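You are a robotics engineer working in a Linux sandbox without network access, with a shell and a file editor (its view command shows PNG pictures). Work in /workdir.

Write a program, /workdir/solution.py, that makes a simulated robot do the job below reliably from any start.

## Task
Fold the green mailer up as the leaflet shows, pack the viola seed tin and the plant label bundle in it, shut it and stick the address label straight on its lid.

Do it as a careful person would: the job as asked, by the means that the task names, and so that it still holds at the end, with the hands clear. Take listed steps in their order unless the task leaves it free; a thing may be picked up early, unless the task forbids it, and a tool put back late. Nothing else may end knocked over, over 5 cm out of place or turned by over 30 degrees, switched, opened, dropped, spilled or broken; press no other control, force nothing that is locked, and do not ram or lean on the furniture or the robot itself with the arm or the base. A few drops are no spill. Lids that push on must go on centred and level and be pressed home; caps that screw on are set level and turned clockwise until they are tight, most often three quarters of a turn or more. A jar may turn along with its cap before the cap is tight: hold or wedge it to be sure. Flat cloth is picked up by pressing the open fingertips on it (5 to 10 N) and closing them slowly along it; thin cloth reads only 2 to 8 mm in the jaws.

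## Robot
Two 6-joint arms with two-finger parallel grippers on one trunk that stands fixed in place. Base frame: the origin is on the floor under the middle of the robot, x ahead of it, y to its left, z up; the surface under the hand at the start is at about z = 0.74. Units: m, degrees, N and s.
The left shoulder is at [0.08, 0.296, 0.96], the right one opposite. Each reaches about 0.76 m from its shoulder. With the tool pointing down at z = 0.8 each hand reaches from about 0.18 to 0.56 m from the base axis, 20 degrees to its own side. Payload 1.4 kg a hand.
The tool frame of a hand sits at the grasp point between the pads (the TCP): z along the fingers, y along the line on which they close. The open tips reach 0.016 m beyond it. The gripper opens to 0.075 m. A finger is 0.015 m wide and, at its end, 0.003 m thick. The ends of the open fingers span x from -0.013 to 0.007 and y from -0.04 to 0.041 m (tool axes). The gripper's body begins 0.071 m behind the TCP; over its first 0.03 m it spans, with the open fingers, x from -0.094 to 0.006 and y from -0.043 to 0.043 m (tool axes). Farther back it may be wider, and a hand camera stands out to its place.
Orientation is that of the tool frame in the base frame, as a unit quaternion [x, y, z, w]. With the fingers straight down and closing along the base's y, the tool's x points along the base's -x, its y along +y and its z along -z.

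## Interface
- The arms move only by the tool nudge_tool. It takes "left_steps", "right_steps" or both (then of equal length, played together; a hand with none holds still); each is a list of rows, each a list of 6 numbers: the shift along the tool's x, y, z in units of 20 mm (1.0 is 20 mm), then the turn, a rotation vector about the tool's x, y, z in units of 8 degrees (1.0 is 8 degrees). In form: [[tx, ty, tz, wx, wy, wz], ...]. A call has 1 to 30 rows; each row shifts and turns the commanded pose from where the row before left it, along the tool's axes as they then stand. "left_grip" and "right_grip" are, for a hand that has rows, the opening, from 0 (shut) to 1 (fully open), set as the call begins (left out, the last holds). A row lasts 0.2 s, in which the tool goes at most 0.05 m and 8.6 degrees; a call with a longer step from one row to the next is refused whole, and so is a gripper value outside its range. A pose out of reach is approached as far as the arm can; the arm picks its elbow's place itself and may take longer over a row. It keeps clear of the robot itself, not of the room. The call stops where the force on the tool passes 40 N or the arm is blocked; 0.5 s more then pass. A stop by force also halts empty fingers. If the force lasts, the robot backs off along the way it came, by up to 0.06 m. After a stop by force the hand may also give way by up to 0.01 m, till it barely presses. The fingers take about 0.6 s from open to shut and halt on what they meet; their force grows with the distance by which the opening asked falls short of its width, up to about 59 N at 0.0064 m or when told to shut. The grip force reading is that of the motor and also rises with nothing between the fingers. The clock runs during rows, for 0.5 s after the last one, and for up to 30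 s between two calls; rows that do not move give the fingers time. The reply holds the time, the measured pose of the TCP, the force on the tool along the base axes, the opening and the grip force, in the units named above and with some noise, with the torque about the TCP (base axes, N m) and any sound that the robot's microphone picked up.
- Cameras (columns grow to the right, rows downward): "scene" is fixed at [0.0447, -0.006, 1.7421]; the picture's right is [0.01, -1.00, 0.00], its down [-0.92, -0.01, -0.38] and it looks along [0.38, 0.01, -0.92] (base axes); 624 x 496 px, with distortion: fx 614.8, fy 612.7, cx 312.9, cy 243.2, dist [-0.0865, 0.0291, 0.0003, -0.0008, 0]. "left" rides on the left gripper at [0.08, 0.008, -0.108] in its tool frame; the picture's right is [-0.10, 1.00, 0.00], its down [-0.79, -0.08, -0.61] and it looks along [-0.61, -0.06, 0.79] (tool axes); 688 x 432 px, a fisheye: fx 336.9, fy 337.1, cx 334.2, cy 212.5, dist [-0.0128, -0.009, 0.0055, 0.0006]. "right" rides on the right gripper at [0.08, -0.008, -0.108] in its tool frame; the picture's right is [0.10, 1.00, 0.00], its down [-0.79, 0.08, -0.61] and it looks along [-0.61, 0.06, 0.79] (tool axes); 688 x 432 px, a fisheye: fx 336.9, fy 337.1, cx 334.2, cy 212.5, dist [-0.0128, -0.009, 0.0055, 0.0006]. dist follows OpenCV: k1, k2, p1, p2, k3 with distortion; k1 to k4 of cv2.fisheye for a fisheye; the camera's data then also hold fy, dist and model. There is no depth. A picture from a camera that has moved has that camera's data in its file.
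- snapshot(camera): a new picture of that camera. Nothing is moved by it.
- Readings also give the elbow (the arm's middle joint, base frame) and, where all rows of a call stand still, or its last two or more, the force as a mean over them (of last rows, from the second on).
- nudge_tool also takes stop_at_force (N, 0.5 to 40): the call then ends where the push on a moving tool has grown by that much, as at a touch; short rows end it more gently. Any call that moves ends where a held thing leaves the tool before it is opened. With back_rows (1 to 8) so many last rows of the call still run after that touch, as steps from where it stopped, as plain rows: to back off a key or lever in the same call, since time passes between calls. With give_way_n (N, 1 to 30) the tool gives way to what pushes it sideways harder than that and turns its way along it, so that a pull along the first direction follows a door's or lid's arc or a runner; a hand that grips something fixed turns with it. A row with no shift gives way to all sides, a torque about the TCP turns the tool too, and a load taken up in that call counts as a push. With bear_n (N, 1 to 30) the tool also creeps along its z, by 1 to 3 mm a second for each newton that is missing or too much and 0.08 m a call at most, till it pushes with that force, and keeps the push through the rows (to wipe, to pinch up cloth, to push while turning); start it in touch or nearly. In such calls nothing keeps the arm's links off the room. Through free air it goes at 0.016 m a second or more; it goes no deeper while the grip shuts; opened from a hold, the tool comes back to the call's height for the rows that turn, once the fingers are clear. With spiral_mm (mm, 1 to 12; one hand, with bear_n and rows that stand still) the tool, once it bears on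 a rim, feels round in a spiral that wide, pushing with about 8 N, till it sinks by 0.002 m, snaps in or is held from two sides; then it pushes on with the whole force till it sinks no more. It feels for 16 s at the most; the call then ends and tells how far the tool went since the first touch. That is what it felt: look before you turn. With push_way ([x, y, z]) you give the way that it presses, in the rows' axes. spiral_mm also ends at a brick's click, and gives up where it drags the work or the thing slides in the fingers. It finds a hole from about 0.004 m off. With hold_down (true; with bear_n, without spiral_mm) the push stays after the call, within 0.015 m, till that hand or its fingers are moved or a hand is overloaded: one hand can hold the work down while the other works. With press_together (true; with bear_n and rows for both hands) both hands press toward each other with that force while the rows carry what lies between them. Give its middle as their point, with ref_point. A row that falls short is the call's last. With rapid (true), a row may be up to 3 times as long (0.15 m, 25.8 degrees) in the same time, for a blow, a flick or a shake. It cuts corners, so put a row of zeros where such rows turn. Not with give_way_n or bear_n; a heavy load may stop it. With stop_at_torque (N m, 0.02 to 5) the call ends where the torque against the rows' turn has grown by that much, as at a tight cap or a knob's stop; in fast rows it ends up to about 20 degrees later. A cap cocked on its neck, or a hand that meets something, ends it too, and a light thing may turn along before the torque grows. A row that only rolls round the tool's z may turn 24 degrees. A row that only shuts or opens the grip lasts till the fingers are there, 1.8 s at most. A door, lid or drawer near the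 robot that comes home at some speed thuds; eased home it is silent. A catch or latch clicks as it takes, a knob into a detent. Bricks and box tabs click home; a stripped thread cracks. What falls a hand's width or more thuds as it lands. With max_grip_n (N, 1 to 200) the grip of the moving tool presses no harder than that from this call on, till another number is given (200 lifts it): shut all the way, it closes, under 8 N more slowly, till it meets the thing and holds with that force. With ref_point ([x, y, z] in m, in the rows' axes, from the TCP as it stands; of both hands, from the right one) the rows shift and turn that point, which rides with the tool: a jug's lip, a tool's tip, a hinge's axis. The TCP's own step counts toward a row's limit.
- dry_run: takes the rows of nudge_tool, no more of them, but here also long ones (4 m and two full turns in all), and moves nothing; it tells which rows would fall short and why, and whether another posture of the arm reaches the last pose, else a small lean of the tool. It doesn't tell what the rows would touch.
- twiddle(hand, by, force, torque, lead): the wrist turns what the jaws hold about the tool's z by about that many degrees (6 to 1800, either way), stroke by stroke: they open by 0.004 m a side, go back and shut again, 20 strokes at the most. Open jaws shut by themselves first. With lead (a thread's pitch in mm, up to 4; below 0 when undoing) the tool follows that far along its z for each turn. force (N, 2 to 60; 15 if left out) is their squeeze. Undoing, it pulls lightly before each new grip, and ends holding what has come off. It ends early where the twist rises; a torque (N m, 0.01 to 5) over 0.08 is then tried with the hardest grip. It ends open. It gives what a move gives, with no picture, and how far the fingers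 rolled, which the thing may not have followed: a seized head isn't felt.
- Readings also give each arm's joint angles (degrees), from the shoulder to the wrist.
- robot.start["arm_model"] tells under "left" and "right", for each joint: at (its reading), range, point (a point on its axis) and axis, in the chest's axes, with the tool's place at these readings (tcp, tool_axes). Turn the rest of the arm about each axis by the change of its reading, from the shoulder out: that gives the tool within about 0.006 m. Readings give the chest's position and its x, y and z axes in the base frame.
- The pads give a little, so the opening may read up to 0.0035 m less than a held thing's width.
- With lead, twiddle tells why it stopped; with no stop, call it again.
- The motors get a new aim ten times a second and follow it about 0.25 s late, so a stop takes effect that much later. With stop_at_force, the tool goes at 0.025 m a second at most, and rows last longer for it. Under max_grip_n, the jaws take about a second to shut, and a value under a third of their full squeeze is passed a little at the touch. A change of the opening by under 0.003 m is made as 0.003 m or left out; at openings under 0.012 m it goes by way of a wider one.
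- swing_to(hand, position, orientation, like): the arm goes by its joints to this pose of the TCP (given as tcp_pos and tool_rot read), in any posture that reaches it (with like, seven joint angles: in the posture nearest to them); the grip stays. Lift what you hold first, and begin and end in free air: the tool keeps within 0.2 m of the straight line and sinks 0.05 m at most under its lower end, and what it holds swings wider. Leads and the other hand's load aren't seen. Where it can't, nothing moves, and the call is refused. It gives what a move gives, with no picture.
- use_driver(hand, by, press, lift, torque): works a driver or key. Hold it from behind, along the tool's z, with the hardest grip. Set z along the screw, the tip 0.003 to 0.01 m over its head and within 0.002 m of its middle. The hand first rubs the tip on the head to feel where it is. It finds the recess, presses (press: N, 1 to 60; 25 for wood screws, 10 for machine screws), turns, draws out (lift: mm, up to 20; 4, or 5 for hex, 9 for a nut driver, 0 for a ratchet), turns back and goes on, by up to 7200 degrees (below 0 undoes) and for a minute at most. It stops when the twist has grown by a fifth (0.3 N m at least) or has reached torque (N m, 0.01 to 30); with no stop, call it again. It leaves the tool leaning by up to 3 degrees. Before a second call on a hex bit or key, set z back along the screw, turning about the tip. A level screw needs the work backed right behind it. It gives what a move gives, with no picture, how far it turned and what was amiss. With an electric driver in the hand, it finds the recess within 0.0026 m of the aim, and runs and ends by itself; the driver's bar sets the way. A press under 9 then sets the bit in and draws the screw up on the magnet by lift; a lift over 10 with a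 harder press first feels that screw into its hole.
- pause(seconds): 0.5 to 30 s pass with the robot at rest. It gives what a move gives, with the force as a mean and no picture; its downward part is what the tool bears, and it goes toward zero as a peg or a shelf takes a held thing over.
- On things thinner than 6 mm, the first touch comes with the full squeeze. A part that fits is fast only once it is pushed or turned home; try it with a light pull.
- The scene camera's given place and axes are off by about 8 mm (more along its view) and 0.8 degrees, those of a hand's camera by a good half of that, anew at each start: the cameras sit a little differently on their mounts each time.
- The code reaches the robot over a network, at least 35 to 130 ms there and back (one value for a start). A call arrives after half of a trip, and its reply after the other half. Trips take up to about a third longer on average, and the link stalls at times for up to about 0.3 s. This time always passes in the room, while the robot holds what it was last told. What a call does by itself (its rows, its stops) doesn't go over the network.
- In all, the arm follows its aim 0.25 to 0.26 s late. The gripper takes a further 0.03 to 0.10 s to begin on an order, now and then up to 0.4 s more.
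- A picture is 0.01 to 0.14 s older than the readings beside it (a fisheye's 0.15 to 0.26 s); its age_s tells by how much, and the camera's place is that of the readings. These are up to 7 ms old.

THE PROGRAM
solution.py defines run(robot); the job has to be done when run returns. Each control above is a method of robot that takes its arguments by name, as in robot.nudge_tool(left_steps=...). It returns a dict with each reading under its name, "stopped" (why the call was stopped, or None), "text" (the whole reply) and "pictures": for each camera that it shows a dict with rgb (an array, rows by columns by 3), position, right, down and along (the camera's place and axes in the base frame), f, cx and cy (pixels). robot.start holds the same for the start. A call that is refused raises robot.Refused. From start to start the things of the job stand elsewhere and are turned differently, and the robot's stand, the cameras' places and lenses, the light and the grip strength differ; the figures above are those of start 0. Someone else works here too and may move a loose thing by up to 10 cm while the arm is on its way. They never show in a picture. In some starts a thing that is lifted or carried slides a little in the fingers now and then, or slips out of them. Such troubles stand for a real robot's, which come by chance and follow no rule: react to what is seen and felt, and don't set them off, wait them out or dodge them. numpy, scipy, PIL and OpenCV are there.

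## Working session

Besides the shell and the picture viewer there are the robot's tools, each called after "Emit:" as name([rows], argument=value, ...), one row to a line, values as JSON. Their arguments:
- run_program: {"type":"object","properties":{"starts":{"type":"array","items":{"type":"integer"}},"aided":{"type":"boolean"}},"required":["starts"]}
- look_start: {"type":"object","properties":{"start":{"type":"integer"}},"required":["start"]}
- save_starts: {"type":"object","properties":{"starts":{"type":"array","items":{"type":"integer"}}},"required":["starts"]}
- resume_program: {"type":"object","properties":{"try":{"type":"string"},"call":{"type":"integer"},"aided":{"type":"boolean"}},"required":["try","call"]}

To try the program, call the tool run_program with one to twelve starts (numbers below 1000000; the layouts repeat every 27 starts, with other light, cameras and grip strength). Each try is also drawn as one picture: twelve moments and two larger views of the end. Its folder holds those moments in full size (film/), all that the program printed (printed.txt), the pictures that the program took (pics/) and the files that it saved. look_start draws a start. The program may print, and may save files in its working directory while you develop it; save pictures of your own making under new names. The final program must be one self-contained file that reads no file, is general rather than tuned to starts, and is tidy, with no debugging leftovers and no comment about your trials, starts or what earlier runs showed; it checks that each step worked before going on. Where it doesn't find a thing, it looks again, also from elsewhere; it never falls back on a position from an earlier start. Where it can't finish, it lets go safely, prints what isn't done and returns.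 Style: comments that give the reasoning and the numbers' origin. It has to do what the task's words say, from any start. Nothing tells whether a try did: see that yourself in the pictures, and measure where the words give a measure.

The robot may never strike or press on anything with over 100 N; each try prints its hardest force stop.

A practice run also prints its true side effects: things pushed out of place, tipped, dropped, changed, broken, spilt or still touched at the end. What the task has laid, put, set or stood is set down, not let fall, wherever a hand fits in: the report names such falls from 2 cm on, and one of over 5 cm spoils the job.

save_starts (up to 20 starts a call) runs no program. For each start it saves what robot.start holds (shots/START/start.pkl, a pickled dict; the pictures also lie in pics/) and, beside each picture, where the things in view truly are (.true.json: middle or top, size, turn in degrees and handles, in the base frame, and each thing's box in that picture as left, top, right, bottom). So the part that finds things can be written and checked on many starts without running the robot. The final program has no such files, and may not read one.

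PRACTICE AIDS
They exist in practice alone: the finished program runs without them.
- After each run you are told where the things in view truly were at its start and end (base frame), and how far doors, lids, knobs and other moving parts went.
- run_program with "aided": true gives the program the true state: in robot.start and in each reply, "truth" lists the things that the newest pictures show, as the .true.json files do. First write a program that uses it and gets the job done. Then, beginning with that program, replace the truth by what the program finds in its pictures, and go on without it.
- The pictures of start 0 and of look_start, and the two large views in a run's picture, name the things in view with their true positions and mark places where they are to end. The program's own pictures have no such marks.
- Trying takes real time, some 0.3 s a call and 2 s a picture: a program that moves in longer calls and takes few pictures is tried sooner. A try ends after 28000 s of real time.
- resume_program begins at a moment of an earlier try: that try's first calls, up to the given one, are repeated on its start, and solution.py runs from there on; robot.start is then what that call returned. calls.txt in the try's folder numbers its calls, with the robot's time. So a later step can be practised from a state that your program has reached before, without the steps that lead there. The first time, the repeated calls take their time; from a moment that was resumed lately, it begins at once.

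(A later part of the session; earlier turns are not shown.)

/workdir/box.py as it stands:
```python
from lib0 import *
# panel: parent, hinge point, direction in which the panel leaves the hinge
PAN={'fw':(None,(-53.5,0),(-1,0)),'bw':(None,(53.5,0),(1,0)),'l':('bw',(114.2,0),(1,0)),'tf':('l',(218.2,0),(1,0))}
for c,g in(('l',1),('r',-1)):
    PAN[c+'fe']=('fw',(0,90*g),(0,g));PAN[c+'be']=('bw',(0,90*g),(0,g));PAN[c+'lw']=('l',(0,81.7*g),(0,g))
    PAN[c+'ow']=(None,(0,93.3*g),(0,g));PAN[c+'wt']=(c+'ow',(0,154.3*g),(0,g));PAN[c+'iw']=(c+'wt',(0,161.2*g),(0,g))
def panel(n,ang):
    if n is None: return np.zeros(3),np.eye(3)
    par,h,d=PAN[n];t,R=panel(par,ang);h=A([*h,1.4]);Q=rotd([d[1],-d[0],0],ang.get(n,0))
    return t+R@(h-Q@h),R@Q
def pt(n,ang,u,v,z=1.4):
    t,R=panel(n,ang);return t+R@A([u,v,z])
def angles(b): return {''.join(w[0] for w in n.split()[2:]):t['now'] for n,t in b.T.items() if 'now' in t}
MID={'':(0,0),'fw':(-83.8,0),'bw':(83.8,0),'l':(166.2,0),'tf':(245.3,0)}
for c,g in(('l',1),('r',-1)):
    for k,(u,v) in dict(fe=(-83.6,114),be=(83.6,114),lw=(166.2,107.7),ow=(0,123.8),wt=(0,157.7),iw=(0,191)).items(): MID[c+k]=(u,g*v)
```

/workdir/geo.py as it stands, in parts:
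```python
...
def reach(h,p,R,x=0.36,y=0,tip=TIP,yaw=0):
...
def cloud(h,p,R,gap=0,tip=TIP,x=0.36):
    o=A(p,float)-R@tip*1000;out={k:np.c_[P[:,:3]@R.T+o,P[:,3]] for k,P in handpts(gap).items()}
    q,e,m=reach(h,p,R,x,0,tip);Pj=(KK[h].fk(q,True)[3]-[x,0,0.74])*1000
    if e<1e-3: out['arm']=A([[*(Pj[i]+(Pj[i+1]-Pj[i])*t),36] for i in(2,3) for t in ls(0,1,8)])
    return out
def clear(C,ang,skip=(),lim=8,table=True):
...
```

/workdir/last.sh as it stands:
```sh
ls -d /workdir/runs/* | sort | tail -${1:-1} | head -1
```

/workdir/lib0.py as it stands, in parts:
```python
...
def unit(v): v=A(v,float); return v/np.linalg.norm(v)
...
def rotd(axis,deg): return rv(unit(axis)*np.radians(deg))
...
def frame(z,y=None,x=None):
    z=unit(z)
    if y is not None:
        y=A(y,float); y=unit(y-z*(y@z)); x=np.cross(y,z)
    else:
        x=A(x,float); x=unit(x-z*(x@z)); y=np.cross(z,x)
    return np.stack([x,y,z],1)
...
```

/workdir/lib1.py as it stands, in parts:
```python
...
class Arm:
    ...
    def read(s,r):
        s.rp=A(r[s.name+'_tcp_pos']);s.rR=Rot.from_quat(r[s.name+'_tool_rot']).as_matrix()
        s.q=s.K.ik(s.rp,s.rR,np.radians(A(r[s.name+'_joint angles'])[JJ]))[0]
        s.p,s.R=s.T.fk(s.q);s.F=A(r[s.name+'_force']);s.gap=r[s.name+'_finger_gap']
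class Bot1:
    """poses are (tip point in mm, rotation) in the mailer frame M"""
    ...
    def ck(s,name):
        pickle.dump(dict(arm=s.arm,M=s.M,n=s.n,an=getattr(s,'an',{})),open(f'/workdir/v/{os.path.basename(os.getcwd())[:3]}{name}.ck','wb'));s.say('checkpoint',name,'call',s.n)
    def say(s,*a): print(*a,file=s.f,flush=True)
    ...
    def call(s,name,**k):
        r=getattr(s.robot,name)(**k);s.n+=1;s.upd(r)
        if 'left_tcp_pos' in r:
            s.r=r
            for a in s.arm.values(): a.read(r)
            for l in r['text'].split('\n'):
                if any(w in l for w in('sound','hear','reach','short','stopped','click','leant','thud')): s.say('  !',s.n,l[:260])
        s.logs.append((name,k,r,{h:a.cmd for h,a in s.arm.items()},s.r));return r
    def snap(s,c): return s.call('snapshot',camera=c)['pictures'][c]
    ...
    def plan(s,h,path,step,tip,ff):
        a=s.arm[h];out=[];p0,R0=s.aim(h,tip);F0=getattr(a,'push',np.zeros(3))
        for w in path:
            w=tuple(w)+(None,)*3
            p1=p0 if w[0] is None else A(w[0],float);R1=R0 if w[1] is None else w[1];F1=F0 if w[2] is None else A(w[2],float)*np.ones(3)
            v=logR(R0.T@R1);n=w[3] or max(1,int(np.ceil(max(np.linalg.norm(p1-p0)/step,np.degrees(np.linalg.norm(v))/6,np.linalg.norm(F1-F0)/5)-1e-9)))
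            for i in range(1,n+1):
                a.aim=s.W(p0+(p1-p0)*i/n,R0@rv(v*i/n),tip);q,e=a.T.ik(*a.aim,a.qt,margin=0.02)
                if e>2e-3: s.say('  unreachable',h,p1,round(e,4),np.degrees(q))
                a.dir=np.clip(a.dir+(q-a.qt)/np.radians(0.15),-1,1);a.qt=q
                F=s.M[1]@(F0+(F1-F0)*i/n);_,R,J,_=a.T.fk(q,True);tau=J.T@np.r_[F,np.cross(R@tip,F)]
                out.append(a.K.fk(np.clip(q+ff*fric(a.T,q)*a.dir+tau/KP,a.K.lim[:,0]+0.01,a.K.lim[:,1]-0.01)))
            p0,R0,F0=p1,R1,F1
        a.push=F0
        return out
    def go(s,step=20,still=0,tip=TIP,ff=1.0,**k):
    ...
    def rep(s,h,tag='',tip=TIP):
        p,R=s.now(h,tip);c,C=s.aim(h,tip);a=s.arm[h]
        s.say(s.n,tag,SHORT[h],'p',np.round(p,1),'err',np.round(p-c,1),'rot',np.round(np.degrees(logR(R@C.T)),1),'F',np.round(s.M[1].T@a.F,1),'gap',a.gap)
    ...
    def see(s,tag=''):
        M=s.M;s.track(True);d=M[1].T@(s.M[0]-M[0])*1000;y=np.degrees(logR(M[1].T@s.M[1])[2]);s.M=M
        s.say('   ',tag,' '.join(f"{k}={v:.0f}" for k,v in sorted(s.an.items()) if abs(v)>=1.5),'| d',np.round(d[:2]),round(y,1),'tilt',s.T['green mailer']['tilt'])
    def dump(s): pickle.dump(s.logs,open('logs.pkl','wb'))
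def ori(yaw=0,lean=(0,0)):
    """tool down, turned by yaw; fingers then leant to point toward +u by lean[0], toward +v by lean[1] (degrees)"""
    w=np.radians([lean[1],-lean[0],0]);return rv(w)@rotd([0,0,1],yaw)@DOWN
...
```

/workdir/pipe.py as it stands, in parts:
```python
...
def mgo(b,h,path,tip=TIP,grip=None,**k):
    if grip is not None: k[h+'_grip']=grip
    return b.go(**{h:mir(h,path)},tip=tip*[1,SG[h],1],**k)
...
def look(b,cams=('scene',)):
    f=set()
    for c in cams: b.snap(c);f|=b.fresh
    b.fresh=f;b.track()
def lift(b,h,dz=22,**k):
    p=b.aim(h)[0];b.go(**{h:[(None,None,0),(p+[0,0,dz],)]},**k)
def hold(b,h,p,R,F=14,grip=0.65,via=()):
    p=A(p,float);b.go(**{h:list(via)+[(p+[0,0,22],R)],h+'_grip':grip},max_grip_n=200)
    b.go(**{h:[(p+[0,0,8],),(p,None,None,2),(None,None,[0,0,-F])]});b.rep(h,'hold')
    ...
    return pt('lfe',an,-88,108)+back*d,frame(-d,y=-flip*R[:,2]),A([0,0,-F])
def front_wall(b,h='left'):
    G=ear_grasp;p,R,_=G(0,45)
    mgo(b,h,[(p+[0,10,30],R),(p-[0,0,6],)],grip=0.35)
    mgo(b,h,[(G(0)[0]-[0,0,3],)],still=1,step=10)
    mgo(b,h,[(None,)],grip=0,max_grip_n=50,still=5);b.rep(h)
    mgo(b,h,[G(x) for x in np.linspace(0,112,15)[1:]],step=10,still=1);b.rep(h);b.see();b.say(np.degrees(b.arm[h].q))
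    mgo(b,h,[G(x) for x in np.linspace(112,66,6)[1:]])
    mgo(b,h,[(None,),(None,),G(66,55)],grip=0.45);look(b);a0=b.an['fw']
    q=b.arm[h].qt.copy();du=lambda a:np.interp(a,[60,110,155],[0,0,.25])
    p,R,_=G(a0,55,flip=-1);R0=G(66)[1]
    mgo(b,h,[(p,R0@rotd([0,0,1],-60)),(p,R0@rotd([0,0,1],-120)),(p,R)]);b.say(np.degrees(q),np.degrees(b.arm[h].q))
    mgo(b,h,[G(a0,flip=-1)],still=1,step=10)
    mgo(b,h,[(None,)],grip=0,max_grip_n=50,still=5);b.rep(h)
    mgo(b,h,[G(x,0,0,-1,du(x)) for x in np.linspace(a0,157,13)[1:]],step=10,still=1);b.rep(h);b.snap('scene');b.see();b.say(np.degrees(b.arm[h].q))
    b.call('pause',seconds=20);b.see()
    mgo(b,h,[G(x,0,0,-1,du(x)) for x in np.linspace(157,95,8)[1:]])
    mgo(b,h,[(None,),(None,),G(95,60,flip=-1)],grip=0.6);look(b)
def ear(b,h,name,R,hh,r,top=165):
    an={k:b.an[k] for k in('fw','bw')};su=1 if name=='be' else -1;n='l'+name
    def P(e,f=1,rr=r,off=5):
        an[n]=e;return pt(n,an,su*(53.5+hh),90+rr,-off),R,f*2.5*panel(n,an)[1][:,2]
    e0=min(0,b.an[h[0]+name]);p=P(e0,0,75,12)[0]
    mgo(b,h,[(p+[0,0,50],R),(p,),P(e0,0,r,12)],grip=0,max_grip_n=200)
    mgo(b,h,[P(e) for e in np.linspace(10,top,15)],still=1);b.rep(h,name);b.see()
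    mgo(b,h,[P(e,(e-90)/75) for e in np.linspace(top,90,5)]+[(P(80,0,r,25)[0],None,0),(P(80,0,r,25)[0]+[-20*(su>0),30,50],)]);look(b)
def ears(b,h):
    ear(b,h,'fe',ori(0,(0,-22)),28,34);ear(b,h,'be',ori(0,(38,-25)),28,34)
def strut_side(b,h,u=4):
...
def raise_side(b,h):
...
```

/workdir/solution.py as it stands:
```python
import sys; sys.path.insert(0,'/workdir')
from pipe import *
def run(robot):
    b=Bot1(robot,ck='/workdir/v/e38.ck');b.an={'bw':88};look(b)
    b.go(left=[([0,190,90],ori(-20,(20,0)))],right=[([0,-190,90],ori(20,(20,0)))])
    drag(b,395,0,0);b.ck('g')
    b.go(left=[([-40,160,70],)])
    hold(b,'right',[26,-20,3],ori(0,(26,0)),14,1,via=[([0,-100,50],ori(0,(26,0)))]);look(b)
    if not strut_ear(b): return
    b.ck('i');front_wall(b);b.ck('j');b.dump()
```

Emit:
resume_program(try="038_start18", call=51, aided=true)

```text
start 18: the program ran to its end; ended at 210 s after 40 calls; force stops 0; side effects: sp box is still touched; picture: runs/039_start18/film.png
truly, at the start (base frame, m): green mailer middle [0.361, 0.026, 0.741], turned -80.0 degrees; viola seed tin middle [0.336, 0.333, 0.748], turned -84.0 degrees; green mailer inside top [0.365, 0.027, 0.743], turned -80.0 degrees; plant label bundle middle [0.573, 0.271, 0.748], turned 88.0 degrees; address label middle [0.583, -0.3, 0.815], turned -84.0 degrees; green mailer left inner wall middle [0.327, 0.214, 0.741], turned to 0.0 degrees (shut 90.0, open 0.0); green mailer left wall top middle [0.333, 0.182, 0.741], turned to 0.0 degrees (shut 90.0, open 0.0); green mailer left outer wall middle [0.339, 0.148, 0.741], turned to -0.0 degrees (shut 90.0, open 0.0); green mailer left front ear middle [0.259, 0.123, 0.741], turned to -0.0 degrees (shut 90.0, open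 0.0); green mailer left back ear middle [0.422, 0.152, 0.741], turned to 0.0 degrees (shut 90.0, open 0.0); green mailer right front ear middle [0.3, -0.1, 0.741], turned to -0.0 degrees (shut 90.0, open 0.0); green mailer front wall middle [0.278, 0.011, 0.741], turned to 0.0 degrees (shut 90.0, open 0.0); green mailer right outer wall middle [0.383, -0.096, 0.741], turned to -0.0 degrees (shut 90.0, open 0.0); green mailer right wall top middle [0.389, -0.129, 0.741], turned to 0.0 degrees (shut 90.0, open 0.0); green mailer right inner wall middle [0.395, -0.162, 0.741], turned to 0.0 degrees (shut 90.0, open 0.0); green mailer left lid wing middle [0.506, 0.158, 0.741], turned to 0.0 degrees (shut 90.0, open 0.0)
truly, at the end (base frame, m): green mailer middle [0.391, 0.007, 0.741], turned -87.0 degrees; viola seed tin middle [0.336, 0.333, 0.748], turned -84.0 degrees; green mailer inside top [0.395, 0.007, 0.743], turned -87.0 degrees; plant label bundle middle [0.573, 0.271, 0.748], turned 88.0 degrees; address label middle [0.583, -0.3, 0.815], turned -84.0 degrees; green mailer back wall middle [0.453, 0.011, 0.771], turned to 75.2 degrees (shut 90.0, open 0.0); green mailer left front ear middle [0.32, 0.113, 0.771], turned to 32.6 degrees (shut 90.0, open 0.0); green mailer front wall middle [0.317, 0.003, 0.763], turned to 44.7 degrees (shut 90.0, open 0.0); green mailer left wall top middle [0.382, 0.165, 0.742], turned to -0.1 degrees (shut 90.0, open 0.0); green mailer left inner wall middle [0.38, 0.198, 0.742], turned to 0.0 degrees (shut 90.0, open 0.0); green mailer right outer wall middle [0.399, -0.117, 0.742], turned to 0.7 degrees (shut 90.0, open 0.0); green mailer right back ear middle [0.464, -0.102, 0.768], turned to -11.5 degrees (shut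 90.0, open 0.0); green mailer left outer wall middle [0.384, 0.131, 0.742], turned to 0.0 degrees (shut 90.0, open 0.0); green mailer lid middle [0.47, 0.012, 0.852], turned to 4.6 degrees (shut 90.0, open 0.0); green mailer right front ear middle [0.325, -0.11, 0.762], turned to 1.1 degrees (shut 90.0, open 0.0); green mailer right wall top middle [0.401, -0.15, 0.742], turned to 0.4 degrees (shut 90.0, open 0.0)
truly, parts that move: green mailer left inner wall turns from 90 (shut) to 0 (open) degrees: 0 at the start, 0 to 0.1 on the way, 0 at the end; green mailer left wall top turns from 90 (shut) to 0 (open) degrees: 0 at the start, -0.1 to 0.4 on the way, -0.1 at the end; green mailer left outer wall turns from 90 (shut) to 0 (open) degrees: -0 at the start, -0.8 to 0.7 on the way, 0 at the end; green mailer left front ear turns from 90 (shut) to 0 (open) degrees: -0 at the start, -7.6 to 61.5 on the way, 32.6 at the end; green mailer left back ear turns from 90 (shut) to 0 (open) degrees: 0 at the start, -25 to 0.1 on the way, -11.5 at the end; green mailer right front ear turns from 90 (shut) to 0 (open) degrees: -0 at the start, -0 to 1.4 on the way, 1.1 at the end; green mailer front wall turns from 90 (shut) to 0 (open) degrees: 0 at the start, 0 to 100.8 on the way, 44.7 at the end; green mailer right outer wall turns from 90 (shut) to 0 (open) degrees: -0 at the start, -0 to 1.2 on the way, 0.7 at the end
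```

```bash
cd /workdir; cat $(sh last.sh)/log.txt
```

```text
   track [342.1  29.4   4.2] res 3.5 bw~88 l~5 lbe=-12 llw=5 rbe=-12
   track [381.8  12.    2. ] res 3.4 bw~76 l~3 lbe=-12 llw=-2 rbe=-12
   track [388.6   5.8   1.6] res 2.6 bw~77 l~3 lbe=-12 llw=-2 rbe=-12
checkpoint g call 61
64 hold R p [ 22.2 -21.    0.3] err [-3.8 -1.  -2.7] rot [-0.1  0.4  0.1] F [-2.6 -2.6 23.3] gap 0.0748
   track [388.6   6.1   1.6] res 1.2 bw=75 l=5 lbe~-12 llw~-2 rbe=-12
    strut bw=75 l=5 lbe=-12 lfe=52 llw=-2 rbe=-12 | d [ 0. -0.] 0.1 tilt 0
   track [388.8   6.    1.7] res 1.2 bw=75 l=5 lbe~-12 lfe=22 llw~-2 rbe=-12
checkpoint i call 71
74  L p [-90.7 103.6   7.5] err [-2.7 -0.8 -1.7] rot [-0.2  0.4 -0. ] F [0.8 2.  1.1] gap 0.002
  unreachable left [-48.27 107.71  35.65] 0.0057 [  4.54  36.75 139.17  -2.09  38.76 116.85]
  unreachable left [-45.09 107.33  35.21] 0.0238 [  4.73  36.48 139.66  -2.55  38.78 116.85]
  unreachable left [-45.09 107.33  35.21] 0.0418 [  4.92  36.22 140.15  -3.02  38.8  116.85]
75  L p [-51.1 108.7  28.1] err [-6.1  1.4 -7.1] rot [ 1.2 -9.8 -7. ] F [ 3.1 -0.4 -7.3] gap 0.002
     bw=75 fw=101 l=5 lbe=-12 lfe=-8 llw=-2 rbe=-12 | d [2. 1.] 1.8 tilt 0
[  4.69  37.65 139.85  -4.29  40.   116.47]
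  unreachable left [-48.73 107.76  35.7 ] 0.021 [  4.71  36.52 139.58  -2.48  38.78 116.85]
   track [391.    7.2   3.3] res 1.3 bw=75 fw=52 l=5 lbe~-12 lfe=9 llw~-2 rbe=-12
  unreachable left [-68.57 150.37  66.32] 0.0113 [ -4.32  25.53 145.56  12.38  38.62 116.85]
  unreachable left [-68.57 150.37  66.32] 0.0343 [ -4.06  24.62 146.6   11.91  38.6  116.85]
  unreachable left [-68.57 150.37  66.32] 0.0572 [ -3.8   23.71 147.63  11.44  38.59 116.85]
  unreachable left [-68.57 150.37  66.32] 0.0802 [ -3.55  22.81 148.67  10.98  38.58 116.85]
  unreachable left [-68.57 150.37  66.32] 0.1031 [ -3.31  21.9  149.72  10.51  38.57 116.85]
  unreachable left [-68.57 150.37  66.32] 0.1259 [ -3.06  21.   150.77  10.04  38.55 116.85]
  unreachable left [-68.57 150.37  66.32] 0.1488 [ -2.82  20.09 151.82   9.58  38.55 116.85]
  unreachable left [-68.57 150.37  66.32] 0.1716 [ -2.59  19.18 152.89   9.11  38.54 116.85]
  unreachable left [-68.57 150.37  66.32] 0.1945 [ -2.35  18.27 153.95   8.65  38.53 116.85]
  unreachable left [-68.57 150.37  66.32] 0.2173 [ -2.12  17.34 155.03   8.18  38.53 116.85]
  unreachable left [-68.57 150.37  66.32] 0.2402 [ -1.89  16.41 156.11   7.72  38.52 116.85]
  unreachable left [-68.57 150.37  66.32] 0.2617 [ -1.67  15.53 157.14   7.29  38.52 116.85]
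  unreachable left [-68.57 150.37  66.32] 0.2832 [ -1.45  14.63 158.17   6.85  38.52 116.85]
  unreachable left [-68.57 150.37  66.32] 0.3048 [ -1.23  13.72 159.22   6.42  38.52 116.85]
  unreachable left [-68.57 150.37  66.32] 0.3264 [ -1.01  12.8  160.27   5.99  38.52 116.85]
  unreachable left [-68.57 150.37  66.32] 0.3479 [ -0.78  11.87 161.32   5.57  38.52 116.85]
  unreachable left [-68.57 150.37  66.32] 0.3695 [ -0.56  10.92 162.39   5.15  38.52 116.85]
  unreachable left [-68.57 150.37  66.32] 0.3911 [ -0.33   9.95 163.46   4.74  38.53 116.85]
  unreachable left [-68.57 150.37  66.32] 0.4128 [ -0.09   8.96 164.54   4.33  38.53 116.85]
  ! 79 left hand out of reach, approached as far as the arm can: row 28 (row 28: the arm would meet the robot's body; short by 0.005 m and 0.0 degrees)
[ -4.23  32.02 131.38  22.13  38.71  57.43] [ -0.42  11.63 162.17   5.12  38.23 117.57]
  unreachable left [-68.57 106.37  33.32] 0.029 [  0.4   12.02 162.61   3.12  38.24 116.85]
  unreachable left [-68.57 106.37  33.32] 0.0552 [  1.17  12.53 163.06   1.07  38.28 116.85]
  unreachable left [-68.57 106.37  33.32] 0.0811 [  1.9   13.13 163.51  -1.02  38.32 116.85]
  unreachable left [-68.57 106.37  33.32] 0.1068 [  2.6   13.84 163.95  -3.16  38.39 116.85]
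  unreachable left [-68.57 106.37  33.32] 0.1323 [  3.27  14.65 164.39  -5.34  38.46 116.85]
  unreachable left [-68.57 106.37  33.32] 0.1576 [  3.9   15.56 164.81  -7.56  38.55 116.85]
  unreachable left [-68.57 106.37  33.32] 0.1827 [  4.51  16.57 165.23  -9.83  38.64 116.85]
  unreachable left [-68.57 106.37  33.32] 0.2076 [  5.09  17.67 165.62 -12.14  38.74 116.85]
  unreachable left [-68.57 106.37  33.32] 0.2324 [  5.65  18.86 166.01 -14.49  38.85 116.85]
  unreachable left [-68.57 106.37  33.32] 0.2571 [  6.2   20.14 166.37 -16.88  38.97 116.85]
  unreachable left [-68.57 106.37  33.32] 0.2816 [  6.72  21.51 166.71 -19.29  39.09 116.85]
  unreachable left [-68.57 106.37  33.32] 0.306 [  7.23  22.97 167.03 -21.74  39.22 116.85]
  unreachable left [-68.57 106.37  33.32] 0.3303 [  7.73  24.5  167.32 -24.22  39.35 116.85]
  unreachable left [-68.57 106.37  33.32] 0.3544 [  8.21  26.11 167.59 -26.72  39.49 116.85]
  unreachable left [-68.57 106.37  33.32] 0.3785 [  8.68  27.79 167.82 -29.23  39.62 116.85]
  unreachable left [-68.57 106.37  33.32] 0.4025 [  9.14  29.54 168.03 -31.75  39.76 116.85]
  unreachable left [-68.57 106.37  33.32] 0.4264 [  9.59  31.34 168.2  -34.27  39.91 116.85]
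  unreachable left [-68.57 106.37  33.32] 0.4502 [ 10.03  33.19 168.33 -36.79  40.05 116.85]
  unreachable left [-68.57 106.37  33.32] 0.474 [ 10.47  35.09 168.43 -39.3   40.19 116.85]
  ! 81 left hand out of reach, approached as far as the arm can: row 1 (row 1: the arm would meet the robot's body; short by 0.007 m and 3.0 degrees)
refused it found no way there; nothing moved
82  L p [-141.2  135.4   85.3] err [-0.3  0.2  0.2] rot [-0.  -0.1 -0.1] F [ 0.6 -0.5 -0.1] gap 0.0
  unreachable left [-64.76 106.93  34.58] 0.0282 [  0.33  11.92 162.58   3.35  38.24 116.85]
  unreachable left [-64.76 106.93  34.58] 0.0535 [  1.05  12.29 163.01   1.53  38.27 116.85]
  unreachable left [-64.76 106.93  34.58] 0.0787 [  1.73  12.76 163.45  -0.34  38.3  116.85]
  unreachable left [-64.76 106.93  34.58] 0.1036 [  2.37  13.31 163.88  -2.24  38.36 116.85]
  unreachable left [-64.76 106.93  34.58] 0.1284 [  2.99  13.95 164.32  -4.19  38.42 116.85]
  unreachable left [-64.76 106.93  34.58] 0.1529 [  3.58  14.67 164.75  -6.17  38.49 116.85]
  unreachable left [-64.76 106.93  34.58] 0.1774 [  4.15  15.49 165.17  -8.2   38.57 116.85]
  unreachable left [-64.76 106.93  34.58] 0.2016 [  4.69  16.38 165.59 -10.28  38.66 116.85]
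  unreachable left [-64.76 106.93  34.58] 0.2258 [  5.22  17.36 165.99 -12.39  38.75 116.85]
  unreachable left [-64.76 106.93  34.58] 0.2498 [  5.73  18.42 166.38 -14.54  38.86 116.85]
  unreachable left [-64.76 106.93  34.58] 0.2737 [  6.22  19.57 166.76 -16.73  38.96 116.85]
  unreachable left [-64.76 106.93  34.58] 0.2975 [  6.7   20.79 167.12 -18.96  39.07 116.85]
  unreachable left [-64.76 106.93  34.58] 0.3212 [  7.16  22.09 167.47 -21.22  39.19 116.85]
  unreachable left [-64.76 106.93  34.58] 0.3447 [  7.62  23.46 167.79 -23.52  39.31 116.85]
  unreachable left [-64.76 106.93  34.58] 0.3683 [  8.06  24.9  168.09 -25.84  39.43 116.85]
  unreachable left [-64.76 106.93  34.58] 0.3917 [  8.49  26.41 168.37 -28.18  39.56 116.85]
  unreachable left [-64.76 106.93  34.58] 0.415 [  8.92  27.99 168.63 -30.55  39.69 116.85]
  unreachable left [-64.76 106.93  34.58] 0.4383 [  9.34  29.63 168.85 -32.92  39.82 116.85]
  unreachable left [-64.76 106.93  34.58] 0.4615 [  9.75  31.32 169.05 -35.31  39.95 116.85]
  unreachable left [-64.76 106.93  34.58] 0.4847 [ 10.15  33.06 169.22 -37.7   40.08 116.85]
  unreachable left [-64.76 106.93  34.58] 0.5078 [ 10.55  34.85 169.36 -40.09  40.21 116.85]
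  unreachable left [-61.13 107.43  35.34] 0.5259 [ 10.62  34.94 169.89 -40.8   40.23 116.85]
  unreachable left [-61.13 107.43  35.34] 0.544 [ 10.69  35.05 170.42 -41.53  40.25 116.85]
  unreachable left [-57.72 107.81  35.74] 0.5633 [ 10.8   35.36 171.02 -42.57  40.28 116.85]
  unreachable left [-57.72 107.81  35.74] 0.5826 [ 10.9   35.72 171.61 -43.66  40.32 116.85]
  unreachable left [-54.48 107.99  35.89] 0.6027 [ 11.05  36.28 172.25 -45.03  40.36 116.85]
  unreachable left [-54.48 107.99  35.89] 0.6228 [ 11.21  36.9  172.88 -46.47  40.41 116.85]
  ! 83 left hand out of reach, approached as far as the arm can: row 15 (row 15: the arm would meet the robot's body; short by 0.003 m and 1.0 degrees)
84  L p [-163.9  114.    58. ] err [0. 0. 0.] rot [0. 0. 0.] F [-0.2  1.  -0.1] gap 0.0
     bw=75 fw=52 l=5 lbe=-12 lfe=9 llw=-2 rbe=-12 | d [-0.  0.] 0.1 tilt 0
[  7.33  22.44 168.15 -21.96  39.36 116.34]
     bw=75 fw=52 l=5 lbe=-12 lfe=9 llw=-2 rbe=-12 | d [0. 0.] 0.2 tilt 0
   track [391.7   7.3   3.5] res 1.3 bw=75 fw=45 l=5 lbe~-12 lfe=33 llw~-2 rbe=-12
checkpoint j call 90
```

```bash
cd /workdir; python - <<'E'
s=open('lib1.py').read()
s=s.replace("if e>2e-3: s.say('  unreachable',h,p1,round(e,4),np.degrees(q))","""if e>2e-3 and not getattr(s,'warned',0)==s.n: s.warned=s.n;s.say('  unreachable',h,np.round(p1),round(e,4),np.round(np.degrees(q)))
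                if e>3e-2: s.dump();raise SystemExit""")
open('lib1.py','w').write(s)
E
cat > g7.py <<'E'
from geo import *
def G(al,flip,du,dz=.6):
    an={'fw':al,'bw':88};R=panel('fw',an)[1];d=unit([du,.8,dz])
    an['lfe']=np.degrees(np.arctan2(d@R[:,2],d[1]));R=panel('lfe',an)[1]
    return pt('lfe',an,-88,108),frame(-d,y=-flip*R[:,2]),an
for flip,als in((1,(0,100,115,130)),(-1,(55,65,75,120,155))):
  for al in als:
    out=[]
    for du in(-.6,-.3,0,.3,.5):
        p,R,an=G(al,flip,du);q,e,m=reach('left',p,R,0.39);C=cloud('left',p,R,3,x=0.39)
        c=[d for d,k,n in clear(C,an,('lfe','fw'),lim=30)]
        out.append(f"du{du}: j7 {np.degrees(q[5]):.0f} m{m:.0f} e{an['lfe']:.0f} c{min(c+[30])}")
    print(flip,al,' | '.join(out))
E
python g7.py
```

```text
1 0 du-0.6: j7 48 m3 e37 c15 | du-0.3: j7 35 m20 e37 c22 | du0: j7 16 m36 e37 c25 | du0.3: j7 -4 m34 e37 c8 | du0.5: j7 -15 m35 e37 c-5
1 100 du-0.6: j7 118 m-169 e-41 c-4 | du-0.3: j7 118 m-98 e-27 c4 | du0: j7 110 m8 e-7 c6 | du0.3: j7 76 m36 e13 c1 | du0.5: j7 59 m25 e26 c-5
1 115 du-0.6: j7 118 m-207 e-45 c-7 | du-0.3: j7 118 m-154 e-33 c1 | du0: j7 118 m-40 e-18 c3 | du0.3: j7 94 m24 e1 c-3 | du0.5: j7 76 m26 e14 c-11
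1 130 du-0.6: j7 118 m-241 e-47 c-9 | du-0.3: j7 118 m-202 e-38 c1 | du0: j7 118 m-102 e-26 c6 | du0.3: j7 114 m4 e-11 c-1 | du0.5: j7 96 m22 e-0 c-10
-1 55 du-0.6: j7 -52 m2 e-10 c10 | du-0.3: j7 -75 m10 e7 c26 | du0: j7 -106 m12 e23 c30 | du0.3: j7 -118 m-69 e36 c23 | du0.5: j7 -118 m-121 e43 c14
-1 65 du-0.6: j7 -40 m5 e-20 c2 | du-0.3: j7 -63 m13 e-1 c18 | du0: j7 -95 m23 e18 c24 | du0.3: j7 -118 m-37 e33 c19 | du0.5: j7 -118 m-94 e41 c10
-1 75 du-0.6: j7 -29 m6 e-28 c-2 | du-0.3: j7 -52 m15 e-10 c12 | du0: j7 -84 m33 e11 c19 | du0.3: j7 -118 m-3 e29 c14 | du0.5: j7 -118 m-65 e39 c7
-1 120 du-0.6: j7 5 m14 e-46 c7 | du-0.3: j7 -9 m27 e-35 c21 | du0: j7 -34 m37 e-21 c16 | du0.3: j7 -67 m34 e-3 c-1 | du0.5: j7 -87 m22 e9 c-1
-1 155 du-0.6: j7 27 m21 e-45 c17 | du-0.3: j7 15 m34 e-40 c30 | du0: j7 -5 m36 e-34 c10 | du0.3: j7 -28 m34 e-28 c0 | du0.5: j7 -42 m18 e-23 c0
```

```bash
cd /workdir; python - <<'E'
s=open('pipe.py').read()
a=s.index("def front_wall");b=s.index("def ear(")
s=s[:a]+'''def front_wall(b,h='left'):
    G=ear_grasp;p,R,_=G(0,45)
    mgo(b,h,[(p+[0,10,30],R),(p-[0,0,6],)],grip=0.35)
    mgo(b,h,[(G(0)[0]-[0,0,3],)],still=1,step=10)
    mgo(b,h,[(None,)],grip=0,max_grip_n=50,still=5);b.rep(h)
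    mgo(b,h,[G(x,du=max(0,x-80)/200) for x in np.linspace(0,104,14)[1:]],step=10,still=1);b.rep(h);b.see()
    mgo(b,h,[G(x) for x in np.linspace(90,56,5)])
    mgo(b,h,[(None,),(None,),G(56,55)],grip=0.45);look(b);a0=b.an['fw']
    H=lambda a,back=0:G(a,back,0,-1,-0.15)
    p,R,_=H(a0,55);R0=G(56)[1]
    mgo(b,h,[(p,R0@rotd([0,0,1],-50)),(p,R0@rotd([0,0,1],-100)),(p,R)] if 0 else [(p,R0@rotd([0,0,1],50)),(p,R0@rotd([0,0,1],100)),(p,R)]);b.say(np.degrees(b.arm[h].q))
    mgo(b,h,[H(a0)],still=1,step=10)
    mgo(b,h,[(None,)],grip=0,max_grip_n=50,still=5);b.rep(h)
    mgo(b,h,[H(x) for x in np.linspace(a0,160,14)[1:]],step=10,still=1);b.rep(h);b.snap('scene');b.see();b.say(np.degrees(b.arm[h].q))
    b.call('pause',seconds=20);b.see()
    mgo(b,h,[H(x) for x in np.linspace(160,97,8)[1:]])
    mgo(b,h,[(None,),(None,),H(97,60)],grip=0.6);look(b)
'''+s[b:]
open('pipe.py','w').write(s)
E
cat > exp/e31.py <<'E'
import sys; sys.path.insert(0,'/workdir')
from pipe import *
def run(robot):
    b=Bot1(robot,ck='/workdir/v/039i.ck')
    front_wall(b);b.ck('j')
    b.go(left=[([-70,190,90],)]);b.go(left=[(None,ori(0,(0,-22)))])
    lift(b,'right');hold(b,'right',[10,-55,3],ori(0,(26,10)));look(b)
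    ears(b,'left');b.ck('k')
    b.dump()
E
cp exp/e31.py solution.py
```

```text
(no output)
```

Emit:
resume_program(try="039_start18", call=71, aided=true)

```text
start 18: the program ran to its end; ended at 237 s after 31 calls; force stops 0; side effects: sp box is still touched; picture: runs/040_start18/film.png
truly, at the start (base frame, m): green mailer middle [0.361, 0.026, 0.741], turned -80.0 degrees; viola seed tin middle [0.336, 0.333, 0.748], turned -84.0 degrees; green mailer inside top [0.365, 0.027, 0.743], turned -80.0 degrees; plant label bundle middle [0.573, 0.271, 0.748], turned 88.0 degrees; address label middle [0.583, -0.3, 0.815], turned -84.0 degrees; green mailer left inner wall middle [0.327, 0.214, 0.741], turned to 0.0 degrees (shut 90.0, open 0.0); green mailer left wall top middle [0.333, 0.182, 0.741], turned to 0.0 degrees (shut 90.0, open 0.0); green mailer left outer wall middle [0.339, 0.148, 0.741], turned to -0.0 degrees (shut 90.0, open 0.0); green mailer left front ear middle [0.259, 0.123, 0.741], turned to -0.0 degrees (shut 90.0, open 0.0); green mailer left back ear middle [0.422, 0.152, 0.741], turned to 0.0 degrees (shut 90.0, open 0.0); green mailer right front ear middle [0.3, -0.1, 0.741], turned to -0.0 degrees (shut 90.0, open 0.0); green mailer front wall middle [0.278, 0.011, 0.741], turned to 0.0 degrees (shut 90.0, open 0.0); green mailer right outer wall middle [0.383, -0.096, 0.741], turned to -0.0 degrees (shut 90.0, open 0.0); green mailer right wall top middle [0.389, -0.129, 0.741], turned to 0.0 degrees (shut 90.0, open 0.0); green mailer right inner wall middle [0.395, -0.162, 0.741], turned to 0.0 degrees (shut 90.0, open 0.0); green mailer left lid wing middle [0.506, 0.158, 0.741], turned to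 0.0 degrees (shut 90.0, open 0.0)
truly, at the end (base frame, m): green mailer middle [0.398, 0.009, 0.741], turned -88.0 degrees; viola seed tin middle [0.336, 0.333, 0.748], turned -84.0 degrees; green mailer inside top [0.402, 0.009, 0.743], turned -88.0 degrees; plant label bundle middle [0.573, 0.271, 0.748], turned 88.0 degrees; address label middle [0.583, -0.3, 0.815], turned -84.0 degrees; green mailer right outer wall middle [0.403, -0.115, 0.742], turned to 0.4 degrees (shut 90.0, open 0.0); green mailer front wall middle [0.334, 0.007, 0.77], turned to 70.3 degrees (shut 90.0, open 0.0); green mailer right front ear middle [0.334, -0.106, 0.767], turned to -13.2 degrees (shut 90.0, open 0.0); green mailer back wall middle [0.464, 0.012, 0.769], turned to 65.9 degrees (shut 90.0, open 0.0); green mailer right back ear middle [0.472, -0.101, 0.766], turned to -11.4 degrees (shut 90.0, open 0.0); green mailer left wall top middle [0.392, 0.167, 0.742], turned to -0.1 degrees (shut 90.0, open 0.0); green mailer left back ear middle [0.439, 0.106, 0.777], turned to 77.6 degrees (shut 90.0, open 0.0); green mailer left front ear middle [0.353, 0.098, 0.777], turned to 88.9 degrees (shut 90.0, open 0.0); green mailer left inner wall middle [0.391, 0.2, 0.742], turned to 0.1 degrees (shut 90.0, open 0.0); green mailer left outer wall middle [0.393, 0.133, 0.742], turned to 0.0 degrees (shut 90.0, open 0.0); green mailer right wall top middle [0.404, -0.148, 0.742], turned to 0.4 degrees (shut 90.0, open 0.0)
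truly, parts that move: green mailer left inner wall turns from 90 (shut) to 0 (open) degrees: 0 at the start, 0 to 0.2 on the way, 0.1 at the end; green mailer left wall top turns from 90 (shut) to 0 (open) degrees: 0 at the start, -0.1 to 0.4 on the way, -0.1 at the end; green mailer left outer wall turns from 90 (shut) to 0 (open) degrees: -0 at the start, -1.8 to 0.3 on the way, 0 at the end; green mailer left front ear turns from 90 (shut) to 0 (open) degrees: -0 at the start, -33.1 to 170.8 on the way, 88.9 at the end; green mailer left back ear turns from 90 (shut) to 0 (open) degrees: 0 at the start, -17.2 to 149.8 on the way, 77.6 at the end; green mailer right front ear turns from 90 (shut) to 0 (open) degrees: -0 at the start, -27.8 to 1.3 on the way, -13.2 at the end; green mailer front wall turns from 90 (shut) to 0 (open) degrees: 0 at the start, 0 to 146.3 on the way, 70.3 at the end; green mailer right outer wall turns from 90 (shut) to 0 (open) degrees: -0 at the start, -0 to 0.9 on the way, 0.4 at the end
```

```bash
cd /workdir; cat $(sh last.sh)/log.txt
```

```text
74  L p [-91.7 103.5   7.3] err [-3.7 -0.9 -1.9] rot [ 0.1  0.6 -0.1] F [0.2 0.6 2.7] gap 0.002
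75  L p [-47.2 109.7  29.2] err [-1.5  1.7 -5.9] rot [ 0.5 -2.1 -1.5] F [-1.4 -0.3 -3.1] gap 0.002
     bw=75 fw=101 l=5 lbe=-12 lfe=2 llw=-2 low=-2 rbe=-12 | d [1. 0.] 1.3 tilt 1
   track [390.2   6.8   3. ] res 1.2 bw=75 fw=50 l=5 lbe~-12 lfe=18 llw~-2 rbe=-12
[   8.6     2.97  162.04  -10.22   42.92 -102.98]
82  L p [-70.6 107.   29.3] err [ 0.5 -0.1 -2.3] rot [0.2 0.5 0.3] F [-2.4  0.9  0.7] gap 0.002
83  L p [-26.  103.1  28.4] err [-1.2 -1.2  4.8] rot [-0.9 -4.6 -4.6] F [-3.1  4.2  4.2] gap 0.0034
     bw=75 fw=144 l=5 lbe=-12 lfe=-32 llw=-2 rbe=-12 rfe=-21 | d [ 1. -1.] 2.0 tilt 0
[  9.27  32.88 133.6  -12.53  41.17   8.13]
     bw=75 fw=146 l=5 lbe=-12 lfe=-33 llw=-2 rbe=-12 rfe=-28 | d [ 2. -1.] 2.1 tilt 0
   track [396.7   9.2   2. ] res 2.8 bw=75 fw=87 l=5 lbe~-12 lfe=-10 llw~-2 rbe=-12 rfe=-13
checkpoint j call 88
93 hold R p [  5.4 -57.1   3.3] err [-4.6 -2.1  0.3] rot [-0.6  0.6  0.7] F [-4.  -1.1 28. ] gap 0.0486
   track [397.2   9.4   2.3] res 3.1 bw=75 fw=87 l=5 lbe~-12 lfe=-10 llw~-2 low~4 lwt~-9 rbe=-12 rfe=-13
96 fe L p [-49.1  55.7  28.4] err [-9.2 -3.1 -1.6] rot [-0.5  1.4 -0.6] F [ 2.3 -0.9 -0.1] gap 0.0
     bw=75 fw=68 l=5 lbe=-12 lfe=171 llw=-2 rbe=-12 rfe=-13 | d [0. 0.] 0.1 tilt 0
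   track [397.6   9.1   2.2] res 2.7 bw=75 fw=70 l~5 lbe~-12 lfe=89 llw=-2 rbe=-12 rfe=-13
100 be L p [54.2 59.5 35.8] err [8.  0.7 3.5] rot [-0.1 -1.2  0.8] F [-2.   0.5  0.8] gap 0.0
     bw=64 fw=70 l=5 lbe=150 lfe=89 llw=-2 rbe=-11 rfe=-13 | d [ 0. -0.] -0.0 tilt 0
   track [398.    9.1   2.1] res 3.2 bw=66 fw=70 l~5 lbe=78 lfe=89 llw=-2 rbe=-11 rfe=-13
checkpoint k call 102
```

```bash
cd /workdir; cat >> pipe.py <<'E'
def seat_walls(b,h):
    R=ori(0,(15,-20))
    P=lambda a,F=0:(pt('fw',{'fw':a},-53.5-45,62,-5),R,[F,0,0])
    p=P(b.an['fw']-25)[0]
    mgo(b,h,[(p+[0,30,60],R),(p,),P(80,1),P(95,2)],grip=0,still=1);b.rep(h,'fw');b.see()
    mgo(b,h,[(p+[10,0,0],None,0),(p+[0,40,60],),([0,200,110],ori(0,(10,-35)))]);b.snap('scene');b.see()
    R=ori(0,(10,-48))
    P=lambda a,F=0,v=108:(pt('l',{'bw':a},160,v,-8),R,[-F,0,0])
    a=b.an['bw']-14
    mgo(b,h,[P(a,0,175),P(a),P(80,.5),P(97,1)],still=1);b.rep(h,'bw');b.see()
    mgo(b,h,[P(80),P(80,0,175),([0,200,110],)]);look(b)
G1=A([-0.003,-0.0265,0.016]);O1=A([-0.003,0.0248,0.016])
def roll_side(b,h):
    def S(a,t,r=38,F=2.5,lean=-28):
        an={'low':a,'lwt':t/2,'liw':t/2}
        return pt('liw',an,0,161.2+r,-3),ori(0,(20,lean)),F*panel('liw',an)[1][:,2]
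    p=S(44,17)[0]
    mgo(b,h,[(p+[0,45,50],ori(0,(20,-28))),(p+[0,30,-5],),(p+[0,5,-3],)],G1)
    for W in ([S(a,20) for a in (55,70,85,92)],[S(92,t,F=3.5) for t in (35,50,65)],[S(92,t,F=3.5) for t in (80,95)]):
        mgo(b,h,W,G1,still=1);b.rep(h,tip=G1*[1,SG[h],1]);b.see()
    b.snap('scene');b.ck('n')
    for z,lean in ((36,-15),(22,0)):
        mgo(b,h,[([0,95,z],ori(0,(20,lean)),[0,-2,-2],3)],O1,still=1);b.rep(h,tip=O1*[1,SG[h],1]);b.see()
    b.snap('scene');b.ck('o')
    mgo(b,h,[([0,90,20],None,0,4)],grip=0,max_grip_n=30,still=5);b.rep(h);b.snap('scene');b.see()
    mgo(b,h,[(None,),(None,),([-25,90,100],)],grip=0.4);mgo(b,h,[([-20,190,130],)]);look(b)
E
cat > exp/e32.py <<'E'
import sys; sys.path.insert(0,'/workdir')
from pipe import *
def run(robot):
    b=Bot1(robot,ck='/workdir/v/040k.ck')
    seat_walls(b,'left');b.ck('l')
    if not strut_side(b,'left'): return
    raise_side(b,'left');b.ck('m')
    roll_side(b,'left');b.ck('p')
    b.dump()
E
cp exp/e32.py solution.py
```

```text
(no output)
```

Emit:
resume_program(try="040_start18", call=102, aided=true)

```text
start 18: the program ran to its end; ended at 293 s after 32 calls; force stops 0; side effects: sp box is still touched; picture: runs/041_start18/film.png
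truly, at the start (base frame, m): green mailer middle [0.361, 0.026, 0.741], turned -80.0 degrees; viola seed tin middle [0.336, 0.333, 0.748], turned -84.0 degrees; green mailer inside top [0.365, 0.027, 0.743], turned -80.0 degrees; plant label bundle middle [0.573, 0.271, 0.748], turned 88.0 degrees; address label middle [0.583, -0.3, 0.815], turned -84.0 degrees; green mailer left inner wall middle [0.327, 0.214, 0.741], turned to 0.0 degrees (shut 90.0, open 0.0); green mailer left wall top middle [0.333, 0.182, 0.741], turned to 0.0 degrees (shut 90.0, open 0.0); green mailer left outer wall middle [0.339, 0.148, 0.741], turned to -0.0 degrees (shut 90.0, open 0.0); green mailer left front ear middle [0.259, 0.123, 0.741], turned to -0.0 degrees (shut 90.0, open 0.0); green mailer left back ear middle [0.422, 0.152, 0.741], turned to 0.0 degrees (shut 90.0, open 0.0); green mailer right front ear middle [0.3, -0.1, 0.741], turned to -0.0 degrees (shut 90.0, open 0.0); green mailer front wall middle [0.278, 0.011, 0.741], turned to 0.0 degrees (shut 90.0, open 0.0); green mailer right outer wall middle [0.383, -0.096, 0.741], turned to -0.0 degrees (shut 90.0, open 0.0); green mailer right wall top middle [0.389, -0.129, 0.741], turned to 0.0 degrees (shut 90.0, open 0.0); green mailer right inner wall middle [0.395, -0.162, 0.741], turned to 0.0 degrees (shut 90.0, open 0.0); green mailer left lid wing middle [0.506, 0.158, 0.741], turned to 0.0 degrees (shut 90.0, open 0.0)
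truly, at the end (base frame, m): green mailer middle [0.4, 0.01, 0.741], turned -88.0 degrees; viola seed tin middle [0.336, 0.333, 0.748], turned -84.0 degrees; green mailer inside top [0.404, 0.01, 0.743], turned -88.0 degrees; plant label bundle middle [0.573, 0.271, 0.748], turned 88.0 degrees; address label middle [0.583, -0.3, 0.815], turned -84.0 degrees; green mailer right outer wall middle [0.405, -0.114, 0.742], turned to 0.9 degrees (shut 90.0, open 0.0); green mailer front wall middle [0.344, 0.008, 0.772], turned to 85.1 degrees (shut 90.0, open 0.0); green mailer right front ear middle [0.343, -0.105, 0.77], turned to -13.1 degrees (shut 90.0, open 0.0); green mailer back wall middle [0.464, 0.012, 0.77], turned to 70.6 degrees (shut 90.0, open 0.0); green mailer right back ear middle [0.472, -0.1, 0.767], turned to -11.3 degrees (shut 90.0, open 0.0); green mailer right wall top middle [0.406, -0.148, 0.742], turned to 0.4 degrees (shut 90.0, open 0.0); green mailer right lid wing middle [0.493, -0.091, 0.849], turned to -1.4 degrees (shut 90.0, open 0.0); green mailer right inner wall middle [0.408, -0.181, 0.743], turned to -0.0 degrees (shut 90.0, open 0.0); green mailer lid middle [0.488, 0.013, 0.849], turned to 3.6 degrees (shut 90.0, open 0.0); green mailer left inner wall middle [0.392, 0.2, 0.748], turned to 3.7 degrees (shut 90.0, open 0.0); green mailer left lid wing middle [0.477, 0.116, 0.851], turned to 19.0 degrees (shut 90.0, open 0.0)
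truly, parts that move: green mailer left inner wall turns from 90 (shut) to 0 (open) degrees: 0 at the start, 0 to 4.2 on the way, 3.7 at the end; green mailer left wall top turns from 90 (shut) to 0 (open) degrees: 0 at the start, -0.1 to 7.3 on the way, 6.3 at the end; green mailer left outer wall turns from 90 (shut) to 0 (open) degrees: -0 at the start, -1.8 to 0.3 on the way, 0 at the end; green mailer left front ear turns from 90 (shut) to 0 (open) degrees: -0 at the start, -33.1 to 170.8 on the way, 88.9 at the end; green mailer left back ear turns from 90 (shut) to 0 (open) degrees: 0 at the start, -17.2 to 149.8 on the way, 77.5 at the end; green mailer right front ear turns from 90 (shut) to 0 (open) degrees: -0 at the start, -27.8 to 1.2 on the way, -13.1 at the end; green mailer front wall turns from 90 (shut) to 0 (open) degrees: 0 at the start, 0 to 146.3 on the way, 85.1 at the end; green mailer right outer wall turns from 90 (shut) to 0 (open) degrees: -0 at the start, -0 to 2.1 on the way, 0.9 at the end
```

```bash
cd /workdir; cat $(sh last.sh)/log.txt
```

```text
103 fw L p [-57.2  62.7  44.7] err [-1.2  0.7 -2. ] rot [ 0.4  0.9 -0.2] F [-3.6  2.   0.8] gap 0.0
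     bw=66 fw=93 l=5 lbe=78 lfe=89 llw=-2 rbe=-11 rfe=-13 | d [1. 0.] -0.2 tilt 0
     bw=66 fw=88 l=5 lbe=78 lfe=89 llw=-2 rbe=-11 rfe=-13 | d [1. 1.] -0.2 tilt 0
106 bw L p [ 56.1 106.  108.7] err [ 6.2 -2.   0.5] rot [ 0.2 -1.5 -0.2] F [ 4.8  0.1 -0.7] gap 0.0
     bw=85 fw=88 l=5 lbe=78 lfe=89 llw=32 rbe=-11 rfe=-13 rlw=-4 | d [1. 1.] -0.4 tilt 0
   track [398.9   9.9   2.1] res 3.5 bw=85 fw=88 l=5 lbe~78 lfe~89 llw=5 rbe=-11 rfe=-13 rlw=-2
checkpoint l call 108
    strut bw=70 fw=87 lbe=78 lfe=89 liw=4 llw=60 lwt=7 rbe=-11 rfe=-13 rlw=-2 row=2 | d [ 0. -1.] -0.2 tilt 1
   track [399.5   9.7   1.9] res 3.6 bw=71 fw=87 l~3 lbe~78 lfe~89 liw=4 llw=19 lwt=7 rbe=-11 rfe=-13 rlw=-2
118  L p [ -2.1  63.6 101.5] err [ -2.1 -11.5  -4.2] rot [-1.6 -0.1 -0.2] F [-1.8  1.7 -0.5] gap 0.0
     bw=71 fw=87 l=4 lbe=78 lfe=89 liw=4 llw=19 lwt=7 rbe=-11 rfe=-13 rlw=-2 | d [0. 0.] 0.0 tilt 0
   track [400.1  10.    2. ] res 3.6 bw=71 fw=87 l=4 lbe=78 lfe~89 liw~4 llw=19 lwt~7 rbe=-11 rfe=-13 rlw=-2
checkpoint m call 121
123  L p [ -3.6  70.2 105.4] err [-3.6 -9.4 -0.6] rot [-1.4  0.3 -1.1] F [-1.7  0.5  1. ] gap 0.0496
     bw=71 fw=87 l=2 lbe=78 lfe=89 liw=4 llw=19 lwt=6 rbe=-11 rfe=-13 rlw=-2 | d [-0. -0.] 0.1 tilt 0
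124  L p [-5.6 54.1 76.5] err [ -5.6   0.1 -10.5] rot [ 1.1  1.3 -0.5] F [-0.3 -0.1  0.9] gap 0.0496
     bw=71 fw=87 l=2 lbe=78 lfe=89 liw=4 llw=19 lwt=6 rbe=-11 rfe=-13 rlw=-2 | d [-0. -0.] 0.1 tilt 0
125  L p [-11.6  59.1  44.9] err [-11.6  11.5 -21.6] rot [3.2 2.6 0.3] F [0.9 0.8 0.4] gap 0.0496
     bw=71 fw=87 l=2 lbe=78 lfe=89 liw=4 llw=19 lwt=6 rbe=-11 rfe=-13 rlw=-2 | d [-0. -0.] 0.2 tilt 0
checkpoint n call 126
127  L p [-5.8 87.7 30.6] err [-5.8 -7.3 -5.4] rot [-1.1  1.2 -0.9] F [-1.8  1.   0.5] gap 0.0496
     bw=71 fw=87 l=2 lbe=78 lfe=91 liw=4 llw=19 lwt=6 rbe=-11 rfe=-13 rlw=-2 | d [-0. -0.] 0.1 tilt 0
128  L p [-4.4 84.4 16. ] err [ -4.4 -10.6  -6. ] rot [-1.5  0.9 -0.8] F [-2.5  2.2  0.1] gap 0.0496
     bw=71 fw=86 l=2 lbe=78 lfe=95 liw=4 llw=19 lwt=6 rbe=-11 rfe=-13 rlw=-2 | d [ 0. -0.] 0.1 tilt 0
checkpoint o call 129
130  L p [-1.2 87.4 19. ] err [-1.2 -2.6 -1. ] rot [-0.7  0.1 -0.6] F [ 1.5 -0.9  0.2] gap 0.002
     bw=71 fw=86 l=2 lbe=78 lfe=91 liw=4 llw=19 lwt=6 rbe=-11 rfe=-13 rlw=-2 | d [ 0. -0.] 0.2 tilt 0
   track [400.2  10.    2.2] res 3.3 bw=71 fw=85 l=4 lbe~78 lfe~91 liw=4 llw=19 lwt~10 rbe=-11 rfe=-13
checkpoint p call 134
```

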